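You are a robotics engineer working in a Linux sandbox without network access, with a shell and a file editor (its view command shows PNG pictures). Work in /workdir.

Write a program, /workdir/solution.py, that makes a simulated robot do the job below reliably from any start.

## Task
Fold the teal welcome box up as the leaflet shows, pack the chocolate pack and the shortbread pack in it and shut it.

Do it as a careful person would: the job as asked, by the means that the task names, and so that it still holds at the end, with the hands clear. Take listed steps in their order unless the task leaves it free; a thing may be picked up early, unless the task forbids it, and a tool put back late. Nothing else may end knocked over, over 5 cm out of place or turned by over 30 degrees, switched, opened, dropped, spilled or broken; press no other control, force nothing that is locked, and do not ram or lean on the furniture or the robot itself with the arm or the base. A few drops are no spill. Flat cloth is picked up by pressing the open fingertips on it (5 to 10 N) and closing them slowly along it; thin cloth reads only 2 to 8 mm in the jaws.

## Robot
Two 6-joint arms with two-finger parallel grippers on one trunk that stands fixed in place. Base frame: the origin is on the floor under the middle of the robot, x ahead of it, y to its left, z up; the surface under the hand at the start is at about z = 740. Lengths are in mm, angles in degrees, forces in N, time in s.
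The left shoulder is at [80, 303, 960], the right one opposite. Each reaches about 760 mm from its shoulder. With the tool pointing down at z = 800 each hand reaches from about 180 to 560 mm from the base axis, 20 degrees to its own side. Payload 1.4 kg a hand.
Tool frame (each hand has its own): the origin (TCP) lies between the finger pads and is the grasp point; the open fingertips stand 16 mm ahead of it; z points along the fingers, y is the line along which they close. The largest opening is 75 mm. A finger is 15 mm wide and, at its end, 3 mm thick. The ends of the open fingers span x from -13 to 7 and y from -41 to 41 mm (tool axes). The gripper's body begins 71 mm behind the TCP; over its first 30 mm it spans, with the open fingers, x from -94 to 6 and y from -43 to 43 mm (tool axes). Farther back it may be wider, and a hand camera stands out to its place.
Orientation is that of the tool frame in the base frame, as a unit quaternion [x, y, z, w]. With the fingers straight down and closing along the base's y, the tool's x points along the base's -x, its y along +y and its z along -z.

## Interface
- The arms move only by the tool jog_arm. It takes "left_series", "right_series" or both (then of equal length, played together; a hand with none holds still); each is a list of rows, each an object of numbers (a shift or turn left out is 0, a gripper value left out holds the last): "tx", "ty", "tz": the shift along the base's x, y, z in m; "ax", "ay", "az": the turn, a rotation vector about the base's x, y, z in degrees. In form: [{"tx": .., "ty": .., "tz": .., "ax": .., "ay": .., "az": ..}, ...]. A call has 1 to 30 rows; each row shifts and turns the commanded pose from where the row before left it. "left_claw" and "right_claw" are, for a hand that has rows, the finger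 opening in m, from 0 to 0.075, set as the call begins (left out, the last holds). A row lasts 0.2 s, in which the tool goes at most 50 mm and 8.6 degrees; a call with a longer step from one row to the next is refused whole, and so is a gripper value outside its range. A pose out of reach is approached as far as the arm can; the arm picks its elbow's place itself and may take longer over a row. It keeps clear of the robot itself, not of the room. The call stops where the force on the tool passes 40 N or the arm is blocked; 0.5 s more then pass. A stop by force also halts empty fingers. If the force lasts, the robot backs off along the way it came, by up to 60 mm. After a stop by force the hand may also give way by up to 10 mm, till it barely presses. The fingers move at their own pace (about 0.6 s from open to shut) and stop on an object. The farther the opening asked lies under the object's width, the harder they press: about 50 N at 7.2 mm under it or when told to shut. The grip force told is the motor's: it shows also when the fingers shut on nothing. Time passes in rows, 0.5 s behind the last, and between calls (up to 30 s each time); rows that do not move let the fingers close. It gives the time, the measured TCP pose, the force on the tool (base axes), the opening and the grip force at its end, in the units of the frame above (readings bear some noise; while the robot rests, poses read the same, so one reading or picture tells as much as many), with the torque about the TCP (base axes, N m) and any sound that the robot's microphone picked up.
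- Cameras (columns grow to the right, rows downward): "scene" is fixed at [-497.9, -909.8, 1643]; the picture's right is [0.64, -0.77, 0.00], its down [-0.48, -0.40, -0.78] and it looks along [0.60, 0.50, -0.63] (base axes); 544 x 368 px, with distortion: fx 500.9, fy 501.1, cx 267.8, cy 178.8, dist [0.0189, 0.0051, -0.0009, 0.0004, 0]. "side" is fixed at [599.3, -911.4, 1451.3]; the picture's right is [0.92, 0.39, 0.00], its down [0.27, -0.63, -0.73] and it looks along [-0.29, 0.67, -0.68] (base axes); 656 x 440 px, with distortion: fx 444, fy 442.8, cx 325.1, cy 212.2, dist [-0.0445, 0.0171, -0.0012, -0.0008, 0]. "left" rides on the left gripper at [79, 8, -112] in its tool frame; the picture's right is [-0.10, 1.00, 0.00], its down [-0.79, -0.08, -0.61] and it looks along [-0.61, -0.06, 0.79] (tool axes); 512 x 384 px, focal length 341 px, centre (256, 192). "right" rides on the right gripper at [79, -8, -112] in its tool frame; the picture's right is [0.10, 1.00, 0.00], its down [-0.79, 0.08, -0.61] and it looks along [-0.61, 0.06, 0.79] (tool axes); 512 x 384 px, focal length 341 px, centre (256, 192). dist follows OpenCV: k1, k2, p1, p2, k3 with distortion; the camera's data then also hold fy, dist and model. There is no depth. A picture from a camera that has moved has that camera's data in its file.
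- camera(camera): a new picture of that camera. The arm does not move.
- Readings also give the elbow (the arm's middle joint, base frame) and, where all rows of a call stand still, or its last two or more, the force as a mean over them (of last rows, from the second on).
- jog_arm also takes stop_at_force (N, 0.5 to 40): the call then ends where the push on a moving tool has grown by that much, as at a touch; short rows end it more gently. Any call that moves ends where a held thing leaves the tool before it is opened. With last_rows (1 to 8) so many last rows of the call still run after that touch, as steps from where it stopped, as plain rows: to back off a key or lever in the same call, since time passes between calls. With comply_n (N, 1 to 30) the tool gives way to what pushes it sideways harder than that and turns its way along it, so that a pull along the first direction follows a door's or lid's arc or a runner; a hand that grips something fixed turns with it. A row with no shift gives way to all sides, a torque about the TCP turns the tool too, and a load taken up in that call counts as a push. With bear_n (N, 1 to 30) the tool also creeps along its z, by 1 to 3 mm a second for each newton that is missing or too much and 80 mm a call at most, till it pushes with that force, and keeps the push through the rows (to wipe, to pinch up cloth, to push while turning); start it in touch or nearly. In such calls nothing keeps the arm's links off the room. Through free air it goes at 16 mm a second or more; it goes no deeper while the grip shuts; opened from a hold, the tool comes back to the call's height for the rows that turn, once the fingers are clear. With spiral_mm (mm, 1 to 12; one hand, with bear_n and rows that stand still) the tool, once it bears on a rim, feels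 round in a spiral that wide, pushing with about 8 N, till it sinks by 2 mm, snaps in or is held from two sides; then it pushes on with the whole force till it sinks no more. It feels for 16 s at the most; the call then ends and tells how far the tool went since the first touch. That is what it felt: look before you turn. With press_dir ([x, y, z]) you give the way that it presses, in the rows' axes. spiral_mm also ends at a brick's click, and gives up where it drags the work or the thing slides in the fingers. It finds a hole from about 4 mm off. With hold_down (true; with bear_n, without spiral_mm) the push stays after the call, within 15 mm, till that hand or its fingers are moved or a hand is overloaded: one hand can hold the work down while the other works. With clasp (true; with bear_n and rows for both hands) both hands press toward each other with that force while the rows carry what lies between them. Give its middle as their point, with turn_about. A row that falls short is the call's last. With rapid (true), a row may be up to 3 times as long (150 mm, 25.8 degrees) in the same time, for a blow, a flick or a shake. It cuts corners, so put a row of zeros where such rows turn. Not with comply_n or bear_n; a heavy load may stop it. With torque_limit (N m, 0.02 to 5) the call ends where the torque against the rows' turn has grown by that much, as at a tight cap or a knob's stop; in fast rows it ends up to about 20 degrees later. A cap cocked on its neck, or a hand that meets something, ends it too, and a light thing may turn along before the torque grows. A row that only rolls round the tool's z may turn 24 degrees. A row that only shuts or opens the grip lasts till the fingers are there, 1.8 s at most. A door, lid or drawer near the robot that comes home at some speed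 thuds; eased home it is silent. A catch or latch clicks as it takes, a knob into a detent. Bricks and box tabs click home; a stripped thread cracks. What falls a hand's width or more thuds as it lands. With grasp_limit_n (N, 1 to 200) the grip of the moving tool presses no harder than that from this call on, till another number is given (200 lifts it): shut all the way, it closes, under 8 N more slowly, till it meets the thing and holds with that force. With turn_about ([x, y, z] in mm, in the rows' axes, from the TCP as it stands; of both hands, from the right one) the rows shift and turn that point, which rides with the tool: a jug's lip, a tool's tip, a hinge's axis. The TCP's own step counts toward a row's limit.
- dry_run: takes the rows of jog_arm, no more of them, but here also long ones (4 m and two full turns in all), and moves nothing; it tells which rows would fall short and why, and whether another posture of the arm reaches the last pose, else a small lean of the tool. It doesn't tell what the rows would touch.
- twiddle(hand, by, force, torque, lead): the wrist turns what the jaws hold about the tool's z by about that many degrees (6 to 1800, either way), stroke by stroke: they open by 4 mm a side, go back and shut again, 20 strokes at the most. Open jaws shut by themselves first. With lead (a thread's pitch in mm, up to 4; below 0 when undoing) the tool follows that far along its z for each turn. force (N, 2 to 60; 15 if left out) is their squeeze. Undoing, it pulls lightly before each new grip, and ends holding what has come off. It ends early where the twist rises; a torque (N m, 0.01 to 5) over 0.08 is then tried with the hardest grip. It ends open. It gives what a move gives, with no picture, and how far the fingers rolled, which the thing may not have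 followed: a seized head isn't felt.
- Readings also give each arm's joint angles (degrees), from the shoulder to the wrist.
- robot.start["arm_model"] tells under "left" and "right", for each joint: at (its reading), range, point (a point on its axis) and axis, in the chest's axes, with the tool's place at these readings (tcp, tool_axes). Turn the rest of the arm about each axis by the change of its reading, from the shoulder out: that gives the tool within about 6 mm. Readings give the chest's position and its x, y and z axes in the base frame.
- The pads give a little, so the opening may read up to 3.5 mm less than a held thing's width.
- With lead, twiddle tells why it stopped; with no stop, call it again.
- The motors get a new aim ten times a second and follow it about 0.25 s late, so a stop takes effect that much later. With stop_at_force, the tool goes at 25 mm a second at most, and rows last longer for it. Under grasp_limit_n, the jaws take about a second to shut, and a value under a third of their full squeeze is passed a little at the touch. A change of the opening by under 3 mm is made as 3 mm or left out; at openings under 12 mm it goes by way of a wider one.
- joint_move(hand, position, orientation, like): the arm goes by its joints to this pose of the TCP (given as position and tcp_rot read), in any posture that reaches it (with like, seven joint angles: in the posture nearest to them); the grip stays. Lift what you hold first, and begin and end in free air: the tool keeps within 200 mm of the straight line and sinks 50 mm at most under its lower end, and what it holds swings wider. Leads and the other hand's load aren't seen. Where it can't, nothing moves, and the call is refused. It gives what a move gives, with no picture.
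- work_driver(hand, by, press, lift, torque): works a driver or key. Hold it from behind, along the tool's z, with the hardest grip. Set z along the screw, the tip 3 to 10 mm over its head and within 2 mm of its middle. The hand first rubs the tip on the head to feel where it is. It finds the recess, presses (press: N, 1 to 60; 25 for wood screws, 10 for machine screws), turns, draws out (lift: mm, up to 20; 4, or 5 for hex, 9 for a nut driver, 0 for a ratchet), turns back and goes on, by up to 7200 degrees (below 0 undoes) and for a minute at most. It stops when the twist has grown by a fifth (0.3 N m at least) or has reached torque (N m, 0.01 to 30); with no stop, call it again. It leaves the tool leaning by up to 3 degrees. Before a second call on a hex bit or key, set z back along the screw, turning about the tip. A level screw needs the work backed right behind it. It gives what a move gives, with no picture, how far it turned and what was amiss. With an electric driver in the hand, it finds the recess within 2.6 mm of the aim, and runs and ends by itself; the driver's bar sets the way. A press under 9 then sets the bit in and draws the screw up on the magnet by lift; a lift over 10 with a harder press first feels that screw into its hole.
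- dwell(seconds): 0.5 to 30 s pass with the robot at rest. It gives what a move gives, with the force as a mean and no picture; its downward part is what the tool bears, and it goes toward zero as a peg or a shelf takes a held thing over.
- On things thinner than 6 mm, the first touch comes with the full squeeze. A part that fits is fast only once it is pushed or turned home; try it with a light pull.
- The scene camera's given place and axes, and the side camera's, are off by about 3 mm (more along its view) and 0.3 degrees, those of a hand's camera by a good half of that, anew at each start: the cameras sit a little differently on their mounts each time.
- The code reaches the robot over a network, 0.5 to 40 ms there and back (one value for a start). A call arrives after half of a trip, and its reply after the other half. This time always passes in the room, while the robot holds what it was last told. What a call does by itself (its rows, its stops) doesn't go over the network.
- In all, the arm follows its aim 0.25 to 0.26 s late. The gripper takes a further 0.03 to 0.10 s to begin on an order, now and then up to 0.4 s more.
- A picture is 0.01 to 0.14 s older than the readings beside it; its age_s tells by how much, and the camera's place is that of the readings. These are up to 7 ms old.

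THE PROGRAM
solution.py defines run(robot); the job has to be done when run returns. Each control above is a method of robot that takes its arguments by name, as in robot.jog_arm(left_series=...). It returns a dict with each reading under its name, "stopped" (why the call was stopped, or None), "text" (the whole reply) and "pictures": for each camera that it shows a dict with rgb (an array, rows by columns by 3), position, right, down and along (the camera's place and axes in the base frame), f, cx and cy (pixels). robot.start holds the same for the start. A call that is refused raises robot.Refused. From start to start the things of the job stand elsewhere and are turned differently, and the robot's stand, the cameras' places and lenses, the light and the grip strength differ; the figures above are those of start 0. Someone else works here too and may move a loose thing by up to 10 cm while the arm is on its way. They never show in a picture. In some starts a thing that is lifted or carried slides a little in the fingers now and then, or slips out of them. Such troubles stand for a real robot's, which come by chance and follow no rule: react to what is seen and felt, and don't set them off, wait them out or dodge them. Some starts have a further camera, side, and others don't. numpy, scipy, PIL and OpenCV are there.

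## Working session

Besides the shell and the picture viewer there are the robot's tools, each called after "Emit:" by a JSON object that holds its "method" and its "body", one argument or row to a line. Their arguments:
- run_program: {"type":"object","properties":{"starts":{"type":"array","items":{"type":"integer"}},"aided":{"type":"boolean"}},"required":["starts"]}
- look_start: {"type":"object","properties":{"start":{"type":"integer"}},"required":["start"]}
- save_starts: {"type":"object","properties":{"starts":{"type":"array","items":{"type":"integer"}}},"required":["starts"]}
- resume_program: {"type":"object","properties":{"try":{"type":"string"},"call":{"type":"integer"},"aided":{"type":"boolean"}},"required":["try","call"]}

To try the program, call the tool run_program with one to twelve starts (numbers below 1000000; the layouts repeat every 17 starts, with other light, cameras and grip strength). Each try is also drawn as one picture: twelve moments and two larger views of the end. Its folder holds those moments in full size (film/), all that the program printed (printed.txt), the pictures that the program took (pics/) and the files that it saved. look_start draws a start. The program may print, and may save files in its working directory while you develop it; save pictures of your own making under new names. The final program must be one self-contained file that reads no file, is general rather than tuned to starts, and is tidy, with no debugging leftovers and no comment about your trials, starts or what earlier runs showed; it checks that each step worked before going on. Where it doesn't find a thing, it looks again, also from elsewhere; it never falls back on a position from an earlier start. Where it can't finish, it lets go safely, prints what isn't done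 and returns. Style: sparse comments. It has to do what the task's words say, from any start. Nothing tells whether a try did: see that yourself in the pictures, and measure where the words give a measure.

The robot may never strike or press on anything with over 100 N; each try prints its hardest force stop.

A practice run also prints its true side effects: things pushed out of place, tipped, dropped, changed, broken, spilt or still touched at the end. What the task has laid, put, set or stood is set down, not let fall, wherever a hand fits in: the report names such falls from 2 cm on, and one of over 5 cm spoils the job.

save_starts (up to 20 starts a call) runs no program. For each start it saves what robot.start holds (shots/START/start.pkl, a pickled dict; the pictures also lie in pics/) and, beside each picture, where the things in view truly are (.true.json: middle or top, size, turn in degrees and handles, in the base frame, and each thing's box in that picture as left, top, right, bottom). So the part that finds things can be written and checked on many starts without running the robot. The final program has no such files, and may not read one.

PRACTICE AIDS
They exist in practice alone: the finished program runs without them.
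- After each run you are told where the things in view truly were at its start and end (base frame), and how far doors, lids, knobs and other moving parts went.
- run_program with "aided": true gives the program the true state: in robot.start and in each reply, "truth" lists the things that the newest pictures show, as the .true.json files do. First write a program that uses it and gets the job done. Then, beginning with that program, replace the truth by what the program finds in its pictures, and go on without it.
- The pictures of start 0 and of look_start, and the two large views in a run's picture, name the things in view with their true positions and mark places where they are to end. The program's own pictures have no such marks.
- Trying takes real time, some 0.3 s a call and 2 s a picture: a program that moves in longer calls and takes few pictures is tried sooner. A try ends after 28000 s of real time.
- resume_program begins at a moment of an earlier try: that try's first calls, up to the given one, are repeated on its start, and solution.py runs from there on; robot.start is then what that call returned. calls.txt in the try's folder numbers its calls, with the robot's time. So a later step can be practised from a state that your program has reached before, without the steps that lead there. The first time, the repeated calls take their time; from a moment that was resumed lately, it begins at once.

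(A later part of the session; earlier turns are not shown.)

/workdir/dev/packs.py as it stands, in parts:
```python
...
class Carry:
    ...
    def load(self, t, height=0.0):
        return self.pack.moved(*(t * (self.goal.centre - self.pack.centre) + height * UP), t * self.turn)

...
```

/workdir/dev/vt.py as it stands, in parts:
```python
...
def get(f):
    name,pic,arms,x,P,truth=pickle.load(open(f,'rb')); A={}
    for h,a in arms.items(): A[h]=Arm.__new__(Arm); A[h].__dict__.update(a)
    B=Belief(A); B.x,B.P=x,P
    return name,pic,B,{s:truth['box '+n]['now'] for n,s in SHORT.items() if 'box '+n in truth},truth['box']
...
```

```bash
cd /workdir/dev; sed -n '/^class Belief/,/^class Sight/p' see.py | head -130; cat plan.py
```

```text
class Belief:
    """Joint Gaussian estimate of both arms' calibration, the fixed cameras, the box's place and its creases."""
    SLOT = {'left': slice(0, 31), 'right': slice(31, 62), 'scene': slice(62, 68), 'side': slice(68, 74)}
    BOX = slice(74, 77 + len(CREASES))

    def __init__(self, arms, packs):
        self.arms, self.packs = arms, packs
        self.tilt = np.zeros(2)
        fixed = np.r_[3, 3, 3, np.full(3, 0.3 * RAD)]
        self.x = np.r_[CAL_MEAN, CAL_MEAN, np.zeros(15 + len(CREASES))]
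        self.P = np.diag(np.r_[CAL_SD, CAL_SD, fixed, fixed, 10, 10, 0.05, np.full(len(CREASES), 1e-3)] ** 2)

    @property
    def place(self):
        return self.x[74:77]

    @property
    def angles(self):
        return self.x[77:]

    @property
    def state(self):
        return np.r_[self.x[self.BOX], self.tilt]

    def angle(self, name):
        return self.angles[CREASES.index(name)] / RAD

    def doubt(self, name):
        k = 77 + CREASES.index(name)
        return np.sqrt(self.P[k, k]) / RAD

    def loosen(self, mm=0.0, turn=0.0, creases=0.0):
        self.P[self.BOX, self.BOX] += np.diag(np.r_[mm, mm, turn * RAD, creases * RAD * (self.angles > 0.1)] ** 2)

    def expect(self, name, degrees, spread):
        k = 77 + CREASES.index(name)
        self.x[k], self.P[k], self.P[:, k] = degrees * RAD, 0, 0
        self.P[k, k] = (spread * RAD) ** 2

    def assume(self, state):
        """Expect the box in a state that a hand should have left it in."""
        self.place[:] = state[:3]
        for name, now, angle in zip(CREASES, self.angles.copy(), state[3:]):
            if abs(angle - now) > 1e-3:
                self.expect(name, angle / RAD, 8)

    def camera(self, name, picture, values):
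        if name in self.arms:
            return self.arms[name].camera(values)
        return picture['position'] + values[:3], rot(values[3:]) @ camera_axes(picture)

    def view(self, name, picture):
        view = View(picture, *self.camera(name, picture, self.x[self.SLOT[name]]))
        view.hide_arms(self.arms, name if name in self.arms else None)
        view.level = teal_level(view)
        return view

    def sensitivity(self, name, picture):
        """How the camera's pose, the box's place and the creases follow from the state."""
        slot = self.SLOT[name]
        C0, R0 = self.camera(name, picture, self.x[slot])
        A = np.zeros((9 + len(CREASES), len(self.x)))
        A[6:, self.BOX] = np.eye(3 + len(CREASES))
        for k in range(slot.start, slot.stop):
            values = self.x[slot].copy()
            values[k - slot.start] += 1e-4
            C, R = self.camera(name, picture, values)
            D = R @ R0.T
            A[:6, k] = np.r_[C - C0, D[2, 1], D[0, 2], D[1, 0]] * 1e4
        return A

    def update(self, name, picture, free=None, scores=None):
        """Fit the model to a picture and return the share of its edges that was found. The crease free may
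        stand at any angle; how well each of SWEEP fits is added to scores."""
        sight = Sight(self, name, picture)
        y = np.zeros(len(sight.S))
        if sight.vague > 1.5 * RAD:
            turn_camera_onto_box(sight.view, self.place, self.angles)
            y[3:6] = rotvec(sight.view.R @ sight.R.T)
        skip = MOVED_BY[:, CREASES.index(free)] if free else np.zeros(len(NAMES), bool)
        fit = sight.fit(y, skip)
        for far in (40, 140):
            if fit.share < 0.82 and sight.vague < 1.5 * RAD:
                fit = max(fit, sight.refit(far, skip), key=lambda f: f.merit)
        sight.anew = fit.anew
        if free and fit.share > 0.5:
            total, k = scores + sight.sweep(fit.y, free), 9 + CREASES.index(free)
            fit.y[k] = SWEEP[total.argmax()] * RAD - self.angles[k - 9]
            fit = sight.fit(fit.y, skip & False, (5, 3, 2.5), [k], 4 * RAD)
            if fit.share > SURE:
                scores[:] = total
        sight.view.marks = fit
        if fit.share > SURE:
            for k, (value, spread) in fit.anew.items():
                j = self.BOX.start + k - 6
                self.x[j], self.P[j], self.P[:, j] = self.x[j] + value, 0, 0
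                self.P[j, j] = spread ** 2
            K = self.P @ sight.A.T @ np.linalg.inv(fit.S)
            self.x += K @ (fit.y - fit.mean)
            self.P -= K @ (fit.S - fit.after) @ K.T
            self.P = (self.P + self.P.T) / 2
            for hand, arm in self.arms.items():
                arm.cal = self.x[self.SLOT[hand]].copy()
        return sight.view, fit.share


SWEEP = np.arange(-6, 153, 3.0)
SURE = 0.72


class Sight:
from table import *
from functools import lru_cache
from scipy.spatial import ConvexHull, cKDTree

# ---------------------------------------------------------------- room to move


def surface(corners, step):
    points = [corners]
    for a, b, c in corners[ConvexHull(corners).simplices]:
        n = int(max(np.linalg.norm(b - a), np.linalg.norm(c - a), np.linalg.norm(c - b)) / step) + 1
        i, j = np.indices((n + 1, n + 1)).reshape(2, -1)
        points.append(a + (np.outer(i, b - a) + np.outer(j, c - a))[i + j <= n] / n)
    points = np.vstack(points)
    return points[np.unique(np.round(points / step), axis=0, return_index=True)[1]]


@lru_cache(None)
def hand_cloud(width):
    return np.vstack([surface(piece, 6 if k in (0, 4) else 14) for k, piece in enumerate(hand_pieces(width))])


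PANEL_CLOUDS = []
for _k in range(len(NAMES)):
    _cells = np.argwhere(BLANK[::5 * FINE, ::5 * FINE] == _k)[:, ::-1] * 5.0 - [160, 210]
    PANEL_CLOUDS.append(np.vstack([np.c_[_cells, np.zeros(len(_cells))], EDGE_POINT[EDGE_PANEL == _k]]))


def box_cloud(place, angles):
    return np.vstack([c @ R.T + t for c, R, t in zip(PANEL_CLOUDS, *panel_frames(place, angles))])


def box_distance(points, corners):
    return np.linalg.norm(np.maximum(np.maximum(corners.min(0) - points, points - corners.max(0)), 0), axis=1).min()


MAST = cuboid((-60, -50, 0), (45, 50, 1500))
NOTHING = np.array([[3000, 0, 1000.0]])


class Space:
    """What one hand has to keep clear of."""

    def __init__(self, arm, other, postures, things, brushed, fixtures):
        """postures: the joint angles and openings that the other arm has or will have."""
        self.arm = arm
        poses = [(*real_fk(other.hand, q, other.cal), width) for q, width in postures]
        self.other_hand = cKDTree(np.vstack([hand_cloud(round(width)) @ R.T + p for p, R, width in poses]))
        self.other_arm = cKDTree(np.vstack([arm_spine(other.hand, q) for q, _ in postures]))
        self.things, self.brushed, self.fixtures = cKDTree(things), cKDTree(brushed), cKDTree(fixtures)

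    def guarded(self, q, width):
        """Distance of a commanded pose from where the robot's own guard would hold it back."""
        p, R = fk(self.arm.hand, q)
        local = hand_cloud(round(width))
        return min(box_distance(local[local[:, 0] < 8] @ R.T + p, PLATFORM) - 43,
                   box_distance(local[local[:, 0] >= 8] @ R.T + p, PLATFORM) - 29)

    def rate(self, poses):
        """How well the hand fits into these poses (position, axes, opening, push): 1 is roomy, under 0 it does not."""
        solved = [self.arm.solve(*pose[:2]) for pose in poses]
        marks = [min(margin for _, margin in solved) / RAD - 6]
        if marks[0] < 0 or max(np.abs(a[0] - b[0]).max() for a in solved for b in solved) > 3.3:
            return -1.0
        work = rest = guard = np.inf
        for (p, R, width, push), (q, _) in zip(poses, solved):
            local = hand_cloud(round(width))
            cloud = local @ R.T + p
            upper = cloud[local[:, 2] < -20]
            work = min(work, self.things.query(cloud, distance_upper_bound=20)[0].min(),
                       self.brushed.query(upper, distance_upper_bound=20)[0].min(), upper[:, 2].min() - TABLE)
            rest = min(rest, self.gaps(q, width)[1])
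            lead = self.arm.strain(q, push)
            guard = min(guard, self.guarded(q, width), self.guarded(q + lead, width))
            marks.append(min((q + lead - Q_LO).min(), (Q_HI - q - lead).min()) / RAD - 3)
        self.marks = np.array([min(marks) / 16, (work - 4) / 14, (rest - 10) / 25, (guard - 8) / 20])
        return min(self.marks.min(), 1)

    def gaps(self, q, width):
        """Distances to the work and the table, and to the robot and the furniture."""
        p, R = real_fk(self.arm.hand, q, self.arm.cal)
        cloud, spine = hand_cloud(round(width)) @ R.T + p, arm_spine(self.arm.hand, q)

        def near(tree, points, bound=70):
            return min(tree.query(points, distance_upper_bound=bound)[0].min(), bound)
        work = min(near(self.things, cloud), cloud[:, 2].min() - TABLE)
        rest = min(near(self.other_hand, cloud), near(self.other_arm, cloud, 112) - 42, near(self.other_hand, spine, 112) - 42,
                   near(self.other_arm, spine, 154) - 84, near(self.fixtures, cloud), near(self.fixtures, spine, 112) - 42,
                   box_distance(cloud, PLATFORM) - 12, self.guarded(q, width) + 15, box_distance(cloud, MAST), box_distance(spine, MAST) - 42)
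        return work, rest


def joint_line(hand, a, b, step=40.0, turn=7.0):
    reach = np.linalg.norm(jacobian(hand, (a + b) / 2) @ (b - a) * [1, 1, 1, 0, 0, 0])
    n = int(np.ceil(max(reach / step, np.abs(b - a).max() / RAD / turn, 1)))
    return [a + (b - a) * (k + 1) / n for k in range(n)]


def frame(z, y):
    """Tool axes with the fingers along z and closing as nearly along y as can be."""
    z = unit(z)
    y = unit(y - z * (z @ y))
    return np.c_[np.cross(y, z), y, z]


def heading(degrees):
    return np.array([np.cos(degrees * RAD), np.sin(degrees * RAD), 0])


def leaning(toward, lean, spin):
    """Tool axes: fingers down with the camera on the side spin, then tipped by lean so that they point toward a heading."""
    return rot(np.cross(heading(toward), UP) * lean * RAD) @ rz((spin - 180) * RAD) @ DOWN
```

```bash
cd /workdir/dev; for s in 4 8 7 13; do echo == $s; ./G 069_start$s 170 '^look| nip|checkpoint' | grep -B3 -A2 -E "no hand can|no free way" | head -9; done; ./G 069_start7 150 '^look| nip|checkpoint| short' | sed -n '1,200p' | awk '$1>=100 && $1<=346' | grep -v " roll " | head -30
```

```text
== 4
 ! 1575 jog_arm stopped in row 2 (right hand): the held thing left the tool
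1575 TROUBLE stopped in row 2 (right hand): the held thing left the tool 421,-9 y-179 side+=7
 seen side+ 0 true 0 in 2
1582 TROUBLE no hand can move the box 425,-8 y-179 
END no hand can move the box
cpu 132 calls 1582 time 2321.8
== 8
173 stage 1 tip [-66.6 -24.2 32.8] w 2.1 368,-21 y-174 z745 t2 side-=129 bear-=-2
175 stage 2 tip [-101.1 -26. 42.5] w 2.1 375,-14 y-177 z747 t3 side-=83
 seen side- 76 true 76 in 4
181 TROUBLE no hand can move the box 375,-14 y-177 
186 move the box ('left', -1, 45, -30, {'place': array([368. , -20. , 3.1])}) None 0.54 375,-14 y-177 
189 shut tip [-101.5 -27.5 31.7] w 2.1 57.9 375,-14 y-177 side-=74
== 7
704 stage 2 tip [59.9 79.1 33.6] w 2.1 391,-24 y-179 z743 t1 bear+=89
 seen back ear+ 84 true 84 in 2
709 turn the back ear- ('right', 1, (75.0), -117, {'back ear-': 142}) ('left', 30, 40, 270) 0.62 391,-24 y-179 
710 TROUBLE the left hand has no free way to [353. 89. 789.] 391,-24 y-179 
 seen back ear- -1 true -1 in 2
717 turn the back ear- ('right', 1, (75.0), -117, {'back ear-': 142}) ('left', 30, 40, 270) 0.66 391,-24 y-179 
== 13
330 stage 2 tip [66.8 85.7 30.9] w 2.1 397,-19 y-177 bear+=89 front=0 back=-0
 seen back ear+ 84 true 84 in 2
335 turn the back ear- ('right', 1, (60.0), -117, {'back ear-': 142}) ('left', 0, 40, 270) 0.67 397,-19 y-177 
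336 TROUBLE the left hand has no free way to [352. 92. 787.] 397,-19 y-177 
 seen back ear- 1 true 1 in 2
343 turn the back ear- ('right', 1, (60.0), -117, {'back ear-': 142}) ('left', 30, 40, 270) 0.65 397,-19 y-177 
101 drag 1 ('left', -60, 10, 180) ('right', -60, 10, 180) 1 1 325,-23 y-162 
117 drag 1 ('left', 60, 10, 180) ('right', -60, 10, 180) 1 1 329,-26 y-167 
134 drag 1 ('left', 60, 10, 180) ('right', -60, 10, 180) 1 1 332,-26 y-169 
150 bend the side- ('left', -1, 12, -35, 36, 8) None 1 336,-26 y-170 
173 drag 1 ('left', 60, 10, 180) ('right', 60, 10, 180) 1 1 336,-26 y-170 
190 drag 1 ('left', 60, 10, 180) ('right', -60, 10, 180) 1 1 340,-25 y-172 
206 drag 1 ('left', 60, 10, 180) ('right', 60, 10, 180) 1 1 344,-25 y-173 
223 drag 1 ('left', 60, 10, 180) ('right', 60, 10, 180) 1 1 346,-24 y-174 
240 bend the side- ('right', 1, -12, 35, 36, 8) None 0.96 350,-24 y-175 
261 drag 1 ('left', 60, 10, 180) ('right', 60, 10, 180) 1 1 348,-24 y-175 
277 drag 1 ('left', 60, 10, 180) ('right', -60, 10, 180) 1 1 351,-23 y-176 
292 bend the side- ('left', -1, 25, 0, 36, 8) None 1 352,-24 y-176 
317 drag 1 ('left', 60, 10, 180) ('right', -60, 10, 180) 1 1 348,-24 y-176 
331 drag 1 ('left', 60, 10, 180) ('right', 60, 10, 180) 1 1 351,-24 y-176 
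346 bend the side- ('right', 1, -12, 35, 36, 8) None 0.93 353,-24 y-177 
```

```bash
cd /workdir/dev; cat packs.py shut.py
```

```text
from shut import *

# ---------------------------------------------------------------- the packs


class Carry:
    """A pack taken across its width and set down at a goal."""

    def __init__(self, pack, goal, hand, flip, lean, shift, laps):
        self.hand, self.pack, self.goal, self.options = hand, pack, goal, (hand, flip, lean, shift, laps)
        along = heading(pack.yaw / RAD)
        self.R = frame(-UP + np.tan(lean * RAD) * along, flip * np.cross(UP, along))
        self.p = pack.centre - np.sign(lean) * shift * along - self.R @ [-3, 0, 8]
        self.p[2] = pack.centre[2] - pack.size[2] / 2 + 4 - self.R[2] @ lowest_corner(self.R, [0])
        self.turn, self.width = (goal.yaw - pack.yaw) % np.pi - laps * np.pi, pack.size[1]
        self.opening = 75 if pack.centre[2] - pack.size[2] / 2 < TABLE + 1 else self.width + 12
        self.cost = abs(lean) / 60 + abs(self.turn) / 20 + shift / 40

    def load(self, t, height=0.0):
        return self.pack.moved(*(t * (self.goal.centre - self.pack.centre) + height * UP), t * self.turn)

    def pose(self, t, height=0.0):
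        R = rz(t * self.turn)
        return self.load(t, height).centre + R @ (self.p - self.pack.centre), R @ self.R

    def outline(self):
        return [(*self.pose(0, height), self.opening, 0 * UP) for height in (0, 60)] + [
            (*self.pose(t, height), self.width + 8, 0 * UP) for t, height in ((0.33, 70), (0.67, 70), (1, 70), (1, 0))]


class Rake(Hold):
    """Shut fingertips set behind a pack's long side, which take it along."""

    def __init__(self, cell, pack, way, shift, turn, lean, spin):
        top = pack.centre[2] + pack.size[2] / 2
        side = np.r_[(pack.centre - unit(way) * pack.size[1] / 2 + shift * heading(pack.yaw / RAD))[:2], top - 12]
        super().__init__(cell, 0, 'left', np.linspace(side, side + way, 9), turn, lean, spin)
        fingers = hand_cloud(0) @ self.R.T + self.p
        self.path -= unit(way) * (((fingers[fingers[:, 2] < top + 3] - side) @ unit(way)).max() + 5)
        self.p, self.way, self.cost = self.path[0], way, abs(shift) / 100 + lean / 100


class Packer(Closer):
    def sight_pack(self, name, views):
        """Take the best sight of a pack in these views as its place, and tell how good it is."""
        pack, share = max((find_pack(view, name) for view in views if view), key=lambda found: found[1], default=(None, 0))
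        if share > 0.3:
            if np.abs(self.in_box(pack.centre)[:2]).max() < 85:
                pack, share = max((find_pack(view, name, TABLE + 2 * HALF) for view in views if view), key=lambda found: found[1])
            self.packs[name] = pack or self.packs.get(name)
        self.note('sight', name and None, name, round(share, 2), self.robot.pack_error(name, pack))
        return share

    def spot_pack(self, name):
        """Look at a pack from close by; where it is not at its place, look round for it."""
        for tries in range(7):
            if name in self.packs and self.sight_pack(name, [self.peer('left', self.packs[name].centre, 210 + 20 * tries)]) > 0.86 - 0.05 * tries:
                return self.packs[name]
            if tries or name not in self.packs:
                at = ((380, 200), (520, 100), (330, -30), (420, 380), (480, -120), (250, 150), (620, 200))[tries]
                self.sight_pack(name, [self.peer('left', at, 360, OVERVIEW), self.belief.view('scene', self.picture('scene'))])
        raise Trouble(f'the {name} pack is not to be seen')

    def carry(self, name, goal):
        """Move a pack to a goal; one that no hand can take is first raked nearer."""
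        pack = self.packs.pop(name)
        moves = self.choose([Carry(pack, goal, hand, flip, lean, shift, laps) for hand in SIGN for flip in (1, -1)
                             for lean in range(-40, 41, 10) for shift in (0, 28) for laps in (0, 1)], ()) if pack.size[2] < 30 else []
        self.packs[name] = pack
        if not moves:
            return self.rake(name)
        move = moves[0]
        hand, arm = move.hand, self.arms[move.hand]
        self.note('carry', None, name, move.options, round(move.fit, 2))
        self.park(OTHER[hand])
        self.travel(hand, *move.pose(0, 60), move.opening)
        self.go(hand, *move.pose(0, 26), 12)
        self.settle(hand, *move.pose(0, 26), 2.5, 3)
        self.go(hand, *move.pose(0), 8)
        self.grip(hand, move.width + 4, 1)
        self.grip(hand, move.width - 3.5)
        self.note('took', hand, arm.grip)
        if arm.grip < 5 or abs(arm.width - move.width + 1.5) > 4:
            self.grip(hand, move.opening)
            raise Trouble(f'the {name} pack was missed')
        p, R = arm.pose()
        move.p = move.p + np.outer(*[heading(pack.yaw / RAD)] * 2) @ (p - move.p) + UP * (p - move.p)[2]
        if not self.ferry(name, move, 0, 1):
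            self.ferry(name, move, 1, 0)
        self.grip(hand, move.width + 8, 2)
        p, R = arm.pose()
        self.go(hand, p + 75 * UP, R, 12)

    def ferry(self, name, move, start, end):
        """Take the held pack low over what lies on its way and set it down; tell whether it came right down."""
        hand = move.hand
        del self.packs[name]
        things = self.space(hand, ()).things.data
        steps = np.linspace(start, end, int(max(np.linalg.norm(move.goal.centre - move.pack.centre) / 18, abs(move.turn) / RAD / 6)) + 2)
        under = [(np.abs((things - load.centre) @ rz(load.yaw))[:, :2] < load.size[:2] / 2 + 30).all(1) & (things[:, 2] < TABLE + 60)
                 for load in map(move.load, steps)]
        heights = [things[near, 2].max(initial=TABLE) - TABLE + 17 for near in under]
        self.packs[name] = move.load(start)
        self.go(hand, *move.pose(start, heights[0]), 10, force=UP)
        for part in np.array_split(np.arange(len(steps)), len(steps) // 5 + 1):
            self.packs[name] = move.load(steps[part[len(part) // 2]])
            self.follow({hand: [move.pose(steps[k], max(heights[max(k - 1, 0):k + 2])) for k in part]}, force={hand: UP}, rest=0)
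        self.packs[name] = move.load(end)
        for height in (heights[-1], 8):
            self.go(hand, *move.pose(end, height), 10, force=UP)
            self.settle(hand, *move.pose(end, height), 2.5, 3)
        self.go(hand, *move.pose(end, -2), 5, force=-UP)
        self.note('carried', hand, self.arms[hand].grip, self.arms[hand].pose()[0][2] - move.pose(end)[0][2])
        return self.arms[hand].pose()[0][2] < move.pose(end, 12)[0][2]

    def rake(self, name):
        """Rake a pack toward the left hand's reach; one that stands on its edge falls flat by that."""
        pack = self.packs.pop(name)
        aside = heading(pack.yaw / RAD + 90)
        aside *= np.sign(aside @ ([350, 250, TABLE] - pack.centre))
        ways = [far * aside for far in (70, 45, 25) if self.has_room(pack.moved(*(far * aside), 0), 6)][:1]
        rakes = self.choose([Rake(self, pack, way, shift, turn, lean, spin) for way in ways for shift in (-40, -20, 0, 20, 40)
                             for turn in (-30, 0, 30) for lean in (0, 20, 35, 42, 48) for spin in (90, 180, 270)], ())
        self.packs[name] = pack
        if not rakes:
            raise Trouble(f'the {name} pack is out of reach')
        self.note('pull', None, name, rakes[0].way, rakes[0].options, round(rakes[0].fit, 2), rakes[0].cost)
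        self.park('right')
        self.slide(rakes[:1])
        self.packs[name] = pack.moved(*(0.7 * rakes[0].way), 0)

    def has_room(self, pack, gap):
        """Whether a pack would lie on the table and clear of all else."""
        corners = pack.corners()
        others = cKDTree(np.vstack([self.fixtures, box_cloud(self.belief.place, self.belief.angles)] +
                                   [surface(other.corners(), 6) for other in self.packs.values() if other.size[0] != pack.size[0]]))
        return corners[:, 0].min() > self.rim[0] + 8 and corners[:, 1].max() < self.rim[1] - 8 and others.query(surface(corners, 12))[0].min() > gap

    def clear_table(self):
        """Put the packs aside, out of the way of the folding."""
        for _ in range(8):
            names = [name for name, pack in self.packs.items() if pack.corners()[:, 1].min() < 235]
            if not names:
                return
            name = max(names, key=lambda name: self.packs[name].centre[1])
            self.spot_pack(name)
            size = PACKS[name]
            goals = [Pack(size, [x, y, TABLE + size[2] / 2], 0) for y in (330, 305, 280, 268, 400) for x in (350, 490, 400, 440, 300)]
            goals = [goal for goal in goals if self.has_room(goal, 24)]
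            if not goals:
                raise Trouble(f'there is no room for the {name} pack')
            self.carry(name, goals[0])
            self.spot_pack(name)
        raise Trouble('the packs stay in the way')

    def stowed(self, name):
        corners = self.in_box(self.packs[name].corners())
        return self.packs[name].size[2] < 30 and np.abs(corners[:, 0]).max() < 80 and -63 < corners[:, 1].min() and corners[:, 1].max() < 72

    def stow(self, name):
        """Lay a pack in the tray, in that half which the other leaves free."""
        others = [self.in_box(pack.centre) for other, pack in self.packs.items() if other != name and other not in self.loose()]
        self.locate('left')
        pack = self.spot_pack(name)
        if not self.stowed(name):
            x = -37 * (np.sign(others[0][0]) if others else 1 if name in self.loose() else -np.sign(self.in_box(pack.centre)[0]))
            self.carry(name, Pack(PACKS[name], self.spot(x, 4, 2 * HALF + PACKS[name][2] / 2), self.belief.place[2] + np.pi / 2))
            self.spot_pack(name)


OVERVIEW = (-0.55, 0, 0.83)
from lid import *


class Pin(Hold):
    """Shut fingertips on top of the front wall, leaning away from the lid's way."""

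    def __init__(self, cell, x, turn, lean, spin):
        ahead = cell.belief.place[2] / RAD + 90 + turn
        self.hand, self.push, self.options = 'left', -12 * UP, (x, turn, lean, spin)
        self.R = leaning(ahead, lean, ahead + spin)
        self.tip = lowest_corner(self.R, (-3, 3)) * [0, 1, 1]
        self.p = cell.spot(x, -77, 52.2) - self.R @ self.tip
        self.path = self.p[None]
        self.cost = abs(turn) / 150 + abs(x) / 100 + (60 - lean) / 60


class Shut:
    """The open jaws over the lid's end. One fingertip pushes the lid, whose angle counts from the table behind the box;
    near the end the other hooks the flap in."""
    hand, wide, narrow, reach, bent = 'right', 75.0, 50.0, 120.0, 114.0

    def __init__(self, cell, flip, side, x):
        self.state, self.flip, self.side, self.x, self.options = cell.belief.state, flip, side, x, (flip, side, x)
        self.rest, self.flap = cell.belief.angle('lid'), cell.belief.angle('flap')
        self.start = cell.belief.angle('back') + self.rest
        self.across, self.back = cell.way(1, 0), cell.way(0, 1)
        self.cost = abs(side) / 150 + abs(x) / 100

    def face(self, name, angle, y, flap=0.0, upright=90.0):
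        """A point on the outer face of the lid or the flap, and the way into that face."""
        back = min(angle - self.rest, upright)
        R, t = panel_frame(shaped(self.state, {'back': back, 'lid': angle - back, 'flap': flap}), name)
        return R @ [self.x, y, -HALF] + t, R[:, 2]

    def pose(self, point, jaws, width):
        """The pushing fingertip at a point, with the other one lying from it along jaws."""
        R = rot(jaws * self.side * RAD) @ frame(np.cross(self.across, jaws), self.flip * jaws)
        return point - R @ [lowest_corner(R, [0])[0] * bool(self.side), -self.flip * width / 2, 16], R

    def push(self, angle, width, gap=0.0, force=0.0):
        lean = np.interp(angle, (90, 150), (35, 16))
        point, way = self.face('lid', angle, 130.6 + self.reach)
        gap += (153 - self.reach) * max(np.tan((90 - lean - angle) * RAD), 0) if angle < 90 else 0
        return (*self.pose(point - gap * way, rot(-self.across * lean * RAD) @ -self.back, width), force * way)

    def hook(self, angle, flap):
        tip, way = self.face('flap', angle, 283.7 + np.interp(angle, (152, 168), (29, 24)), flap, 85)
        end, down = self.face('lid', angle, 283.7, 0, 85)
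        along = np.cross(self.across, down)
        depth = (tip - end) @ down
        point = tip - depth * down + along * np.sqrt(self.narrow ** 2 - depth ** 2)
        return (*self.pose(point, unit(tip - point), self.narrow), max(flap - self.flap, 0) / 14 * (self.back - 0.4 * UP) - UP)

    def short(self, arm, pose):
        """How far the hand has stayed over its place."""
        return (arm.pose()[0] - pose[0]) @ unit(pose[2])

    def outline(self, shared=False):
        angles = (140,) if shared else (self.start, 65, 90, 115, 140)
        return [(*self.push(angle, self.wide)[:2], self.wide, 0 * UP) for angle in angles] + [
            (*pose[:2], self.narrow, pose[2]) for pose in (self.hook(152, self.bent), self.hook(168, self.bent - 4), self.push(180, self.narrow, 0, 6))]


class Closer(Lid):
    def close(self):
        shut, pin = self.plan('shut the lid', lambda: [
            Shut(self, flip, side, x) for flip in (1, -1) for side in range(-30, 31, 15) for x in (-12, 12)], LID, lambda: self.choose([
                Pin(self, x, turn, lean, spin) for x in (-20, 20) for turn in range(-45, 46, 15) for lean in (52, 60) for spin in (90, 270)], NAMES), 8)
        hand, arm = shut.hand, self.arms[shut.hand]
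        p, R, _ = shut.push(shut.start, shut.wide, 12)
        self.travel(hand, p - 90 * R[:, 2], R, shut.wide)
        self.go(hand, p, R, 12)
        for a, b in ((shut.start - 2, 90), (90, 126), (126, 135), (135, 144)):
            self.follow({hand: [shut.push(angle, shut.wide, 0, 1.0 * (angle > 90)) for angle in np.arange(a + 2, b + 1, 2)]})
            self.note(f'lid {b}', hand, shut.short(arm, shut.push(b, shut.wide, 0, 1)), arm.force)
        self.follow({hand: [shut.push(angle, shut.narrow, 0, 1) for angle in (146, 149, 152)]}, {hand: shut.narrow})
        self.note('narrow', hand, shut.short(arm, shut.push(152, shut.narrow, 0, 1)))
        save(self, 'half')
        lead = np.zeros(3)
        steps = [(152, flap) for flap in np.linspace(shut.flap, shut.bent, 4)] + [(158, shut.bent - 2), (163, shut.bent - 4), (168, shut.bent - 6)]
        tip = np.array([0, shut.flip * 25, 16])
        for a, b in zip(steps, steps[1:]):
            poses = [shut.hook(*stage) for stage in np.linspace(a, b, 3)[1:]]
            for _ in range(3):
                self.follow({hand: [(p + lead, R, force) for p, R, force in poses]}, rest=0, point=tip)
                at, axes = arm.pose()
                short = poses[-1][0] + poses[-1][1] @ tip - at - axes @ tip
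                lead = np.clip(lead + 0.8 * short, -25, 25)
                self.note('hook', None, b, self.in_box(poses[-1][0] + poses[-1][1] @ tip), self.in_box(at + axes @ tip), np.degrees(rotvec(axes @ poses[-1][1].T)))
                if short @ shut.back < 3 or b[1] < 100:
                    break
                poses = poses[-1:]
        self.go(hand, *shut.push(170, shut.narrow)[:2], 8, force=-UP)
        self.note('unhooked', hand)
        for force in (2, 4, 7):
            self.follow({hand: [shut.push(180, shut.narrow, 0, force)] * 2})
            self.note(f'home {force}', hand, arm.force)
        self.wait(10)
        self.follow({hand: [shut.push(180, shut.narrow, 0, 3)] + [shut.push(180, shut.narrow, gap) for gap in (0, 15, 40, 70, 100)]})
        self.note('free', hand)
        self.wait(6)
        self.unhold(pin)
        for name in LID:
            self.belief.expect(name, 90, 2)
        self.check('left', 'lid', 4)
```

```bash
cd /workdir/dev; ./G 069_start7 150 ' nip|checkpoint' | awk '/^[0-9]+ drag/{n++} n>=1 && n<=4' | head -32;  ./G 069_start7 150 | grep -E "found|rim"
```

```text
84 drag 1 ('left', -60, 10, 180) ('right', -60, 10, 180) 1 1 308,-10 y-153 
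91 short [ 8.5 -1.8] [-24.6 -19.2] 321,-16 y-158 
92 short [-5.1 3.2] [-7.4 -2.2] 325,-23 y-162 
93 short [-5.5 4. ] [-6.4 -1.9] 325,-23 y-162 
94 short [-5. 3.9] [-3.3 -0. ] 325,-23 y-162 
look 101 left 1.0 [332.3 -17. ] 197.9 err | 325,-23 y-162 
101 drag 1 ('left', -60, 10, 180) ('right', -60, 10, 180) 1 1 325,-23 y-162 
108 short [ 6.6 -1.6] [-19.9 -9.4] 329,-23 y-164 
109 short [-2.5 0.9] [-5.4 -2. ] 329,-26 y-167 
110 short [-3.4 1.7] [-4.6 -1.5] 329,-26 y-167 
111 short [-3.2 1.6] [-2.7 -0.3] 329,-26 y-167 
look 117 left 0.99 [336.1 -21.7] 192.9 err | 329,-26 y-167 
117 drag 1 ('left', 60, 10, 180) ('right', -60, 10, 180) 1 1 329,-26 y-167 
124 short [ 7.7 -0.5] [-11.7 -2.3] 332,-26 y-168 
125 short [ 0.7 -0.6] [-8.4 -1.5] 332,-26 y-168 
126 short [ 0.5 -0.6] [-6.7 -1.1] 332,-26 y-168 
127 short [ 0.2 -0.3] [-5.1 -0.8] 332,-26 y-168 
look 134 left 1.0 [339.3 -21.8] 190.9 err | 332,-26 y-169 
134 drag 1 ('left', 60, 10, 180) ('right', -60, 10, 180) 1 1 332,-26 y-169 
141 short [9.5 0.3] [-8.6 -1.1] 335,-26 y-170 
142 short [ 4.1 -0.7] [-6.9 -0.8] 335,-26 y-170 
143 short [ 3.6 -0.6] [-4.8 -0.3] 335,-26 y-170 
144 short [-2.5 -0.7] [-3.5 -0.2] 336,-26 y-170 
look 150 left 0.99 [344.9 -20.4] 189.7 err | 336,-26 y-170 
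150 bend the side- ('left', -1, 12, -35, 36, 8) None 1 336,-26 y-170 
167 roll 18 50/11 50/10 50/9 49/8 48/0 337,-26 y-170 
look 173 left 0.81 [344.9 -21.2] 189.7 err | 336,-26 y-170 
 seen side- 1 true 1 in 2
4 found [611. -36. -0.1] 0.81 [308. -4. 3.6] 1.01 308,-10 y-153 
41 rim [176. 528.] 308,-10 y-153 
```

```bash
cd /workdir/dev; cat > /tmp/t.py <<'E'
import pickle, sys, numpy as np
np.set_printoptions(precision=1, suppress=True, linewidth=200)
tr = pickle.load(open(f'/workdir/runs/{sys.argv[1]}/trace.pkl', 'rb'))
for n, name, k, r, _ in tr:
    if int(sys.argv[2]) <= n <= int(sys.argv[3]) and 'left_position' in r:
        b = [t for t in r.get('truth') or [] if t['name'].endswith('welcome box')]
        print(n, name[:3], *[f"{h[0]} {np.array(r[h+'_position'])} F{np.array(r[h+'_wrist_force'])}" for h in ('left', 'right')], b and (b[0]['centre'], b[0]['yaw']))
E
python3 /tmp/t.py 069_start7 120 128; ./G 069_start2 150 | grep -E "drag|short" | head; 
```

```text
120 jog l [304.2  75.7 758. ] F[ 0.8 -1.8  8.8] r [ 283.6 -401.4  987.9] F[ 1.3  0.9 -4.7] ([329.0, -26.0, 742.0], -167.0)
121 jog l [304.2  75.7 757.9] F[ 0.2 -1.9 10.2] r [ 375.9 -219.4  785.6] F[-1.1 -2.5  3.8] ([329.0, -26.0, 742.0], -167.0)
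122 jog l [304.2  75.7 757.9] F[ 0.8 -2.   9.2] r [ 376.4 -219.2  758.3] F[ 1.7 -1.   3.7] ([329.0, -26.0, 742.0], -167.0)
123 jog l [304.3  75.7 757.9] F[ 0.  -2.   9.5] r [ 376.  -218.8  757.2] F[ 0.4 -0.5 12.7] ([329.0, -26.0, 742.0], -167.0)
124 jog l [353.7  79.8 758.1] F[-9.1  3.5  5.9] r [ 374.1 -220.   757.2] F[ 7.7  1.4 11.3] ([332.0, -26.0, 741.0], -168.0)
125 jog l [360.8  79.9 757.8] F[-10.2   3.4   7.4] r [ 370.7 -220.5  756.7] F[ 8.5  0.7 10.7] ([332.0, -26.0, 741.0], -168.0)
126 jog l [361.   79.9 757.8] F[-10.3   4.    7.2] r [ 369.1 -220.9  756.4] F[9.1 1.6 9.9] ([332.0, -26.0, 741.0], -168.0)
127 jog l [361.3  79.6 757.8] F[-10.6   4.5   7. ] r [ 367.6 -221.2  756.5] F[9.5 1.8 9.1] ([332.0, -26.0, 741.0], -168.0)
128 jog l [362.1  79.1 758. ] F[-9.6  4.   6.6] r [ 364.3 -221.9  756.6] F[8.9 1.4 8.5] ([332.0, -26.0, 741.0], -169.0)
40 sight shortbread 0.41 err [ 17. -20. 16.] -58 true [475.0, 169.0, 750.0] y-95 t0 427,-183 y157 
42 sight shortbread 0.93 err [-3. -0. 0.] 0 true [475.0, 169.0, 750.0] y-95 t0 427,-183 y157 
44 sight shortbread 0.99 err [-1. 1. 0.] 0 true [475.0, 169.0, 750.0] y-95 t0 427,-183 y157 
44 carry shortbread ('left', 1, 0, 0, 1) 1 427,-183 y157 
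62 sight shortbread 0.98 err [-3. -0. 0.] 0 true [351.0, 329.0, 750.0] y179 t0 427,-183 y157 
68 short [-2.6 2.8] 427,-183 y157 
97 drag 1 ('left', 30, 25, 90) ('right', 60, 10, 180) 1 1 427,-183 y157 
104 short [-6. 10.1] [1.2 5.3] 381,-41 y175 
105 short [0.2 1.1] [ 1.5 -2.1] 378,-33 y176 
134 drag 1 ('left', 60, 10, 180) ('right', 60, 10, 180) 1 1 378,-33 y176 
```

```bash
cd /workdir/dev; for r in 068_start0 068_start12 069_start4 069_start11 069_start13 069_start8; do echo == $r; ./G $r 150 | grep -E "drag|bend the side" | head -4 | cut -c1-90; python3 /tmp/t.py $r 0 200 > /tmp/o; n=$(./G $r 150 | grep -E " short" | grep -F "] [" | head -1 | cut -d' ' -f1); grep -E "^($((n-1))|$n) " /tmp/o | sed 's/  */ /g'; done
```

```text
== 068_start0
83 drag 1 ('left', -30, 40, 180) ('right', 60, 10, 180) 1 1 335,-311 y161 
99 drag 1 ('left', 60, 10, 180) ('right', 60, 10, 180) 1 1 370,-58 y176 
91 jog l [357.9 56.2 760.7] F[ 2.9 -7.2 5.9] r [ 360.2 -250.7 757.5] F[-5.4 -6.4 10.4] ([365.0, -83.0, 742.0], 175.0)
92 jog l [357.8 76.3 760.5] F[ 3.9 -7.4 4.7] r [ 366. -229.7 757.7] F[-5.2 -5.1 10.8] ([369.0, -64.0, 742.0], 175.0)
== 068_start12
79 drag 1 ('left', 30, 25, 90) ('right', 30, 10, 180) 1 1 464,-208 y-153 
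85 jog l [ 411.8 -120.3 759.9] F[-1.5 1.2 10.4] r [ 513.5 -299. 757.4] F[-4. -0.6 12.3] ([464.0, -208.0, 741.0], -153.0)
86 jog l [367.4 69.3 756.8] F[ 1.5 -7. 6.1] r [ 398.7 -139. 758.8] F[ 8.8 -3.7 12.4] ([394.0, -54.0, 741.0], -172.0)
== 069_start4
90 drag 1 ('left', 0, 10, 270) ('right', 60, 10, 180) 1 1 427,-196 y-169 
105 drag 1 ('left', 60, 10, 180) ('right', 60, 10, 180) 1 1 375,-37 y-178 
119 bend the side- ('right', 1, -25, 0, 36, 8) None 1 372,-21 y-179 
142 bend the side- ('right', 1, -25, 0, 36, 8) None 1 372,-21 y-179 
96 jog l [400.9 -95.3 758.1] F[-3.6 3.6 11.5] r [ 449.1 -298.4 756.8] F[-1.1 -1.8 11.3] ([427.0, -196.0, 741.0], -169.0)
97 jog l [368.3 77. 757.5] F[ 2.7 -6.2 7.7] r [ 382.9 -128. 758.6] F[ 4.5 -4.6 11.7] ([381.0, -51.0, 741.0], -177.0)
== 069_start11
80 drag 1 ('left', -30, 40, 180) ('right', 60, 10, 180) 1 1 455,-233 y174 
95 drag 1 ('left', 60, 10, 180) ('right', 60, 10, 180) 1 1 376,-41 y179 
110 bend the side- ('right', 1, -12, 35, 36, 8) None 1 372,-27 y179 
160 bend the side+ ('right', -1, 25, 0, 36, 8) None 1 428,-19 y-180 
86 jog l [ 460.9 -127.2 761. ] F[ 0.5 0.1 11.2] r [ 445.8 -338.1 756.5] F[-0.9 -1.2 10.1] ([455.0, -233.0, 741.0], 174.0)
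87 jog l [372.3 80.6 758.1] F[ 4.3 -3.6 6.2] r [ 376.5 -135.3 758.5] F[-0.8 -6.3 10.5] ([381.0, -51.0, 741.0], 179.0)
== 069_start13
99 drag 1 ('left', 30, 40, 270) ('right', 60, 10, 180) 1 1 413,-302 y167 
117 drag 1 ('left', 60, 10, 180) ('right', 60, 10, 180) 1 1 376,-47 y176 
132 bend the side- ('right', 1, -12, 35, 36, 8) None 1 375,-27 y178 
155 bend the side- ('right', 1, -12, 35, 36, 8) None 1 373,-27 y178 
106 jog l [364.4 80.3 751.9] F[ 2.9 -4.6 5.7] r [ 371.5 -141.8 758.1] F[-6.5 -6.8 9.5] ([377.0, -60.0, 742.0], 176.0)
107 jog l [363.1 89.3 751.7] F[ 2.3 -5.4 3.8] r [ 370.7 -133.1 758. ] F[-5.3 -7.6 8.9] ([377.0, -52.0, 742.0], 176.0)
== 069_start8
82 drag 1 ('left', -60, 10, 180) ('right', -30, 10, 180) 1.0 1 451,-62 y-155 
99 drag 1 ('left', 60, 10, 180) ('right', 60, 10, 180) 1 1 372,-20 y-175 
115 bend the side- ('right', 1, -35, 0, 36, 8) None 1 369,-18 y-177 
139 bend the side- ('right', 1, -35, 0, 36, 8) None 1 369,-17 y-177 
88 jog l [414.8 36.5 759.7] F[-4.5 3.1 10.9] r [ 499.9 -161.7 757.2] F[ 4.2 0.5 12.4] ([451.0, -62.0, 741.0], -155.0)
89 jog l [381.5 79. 758.6] F[ 7.2 -6.1 11.2] r [ 403.7 -134.5 756. ] F[10.8 0.2 9.4] ([396.0, -32.0, 741.0], -168.0)
```

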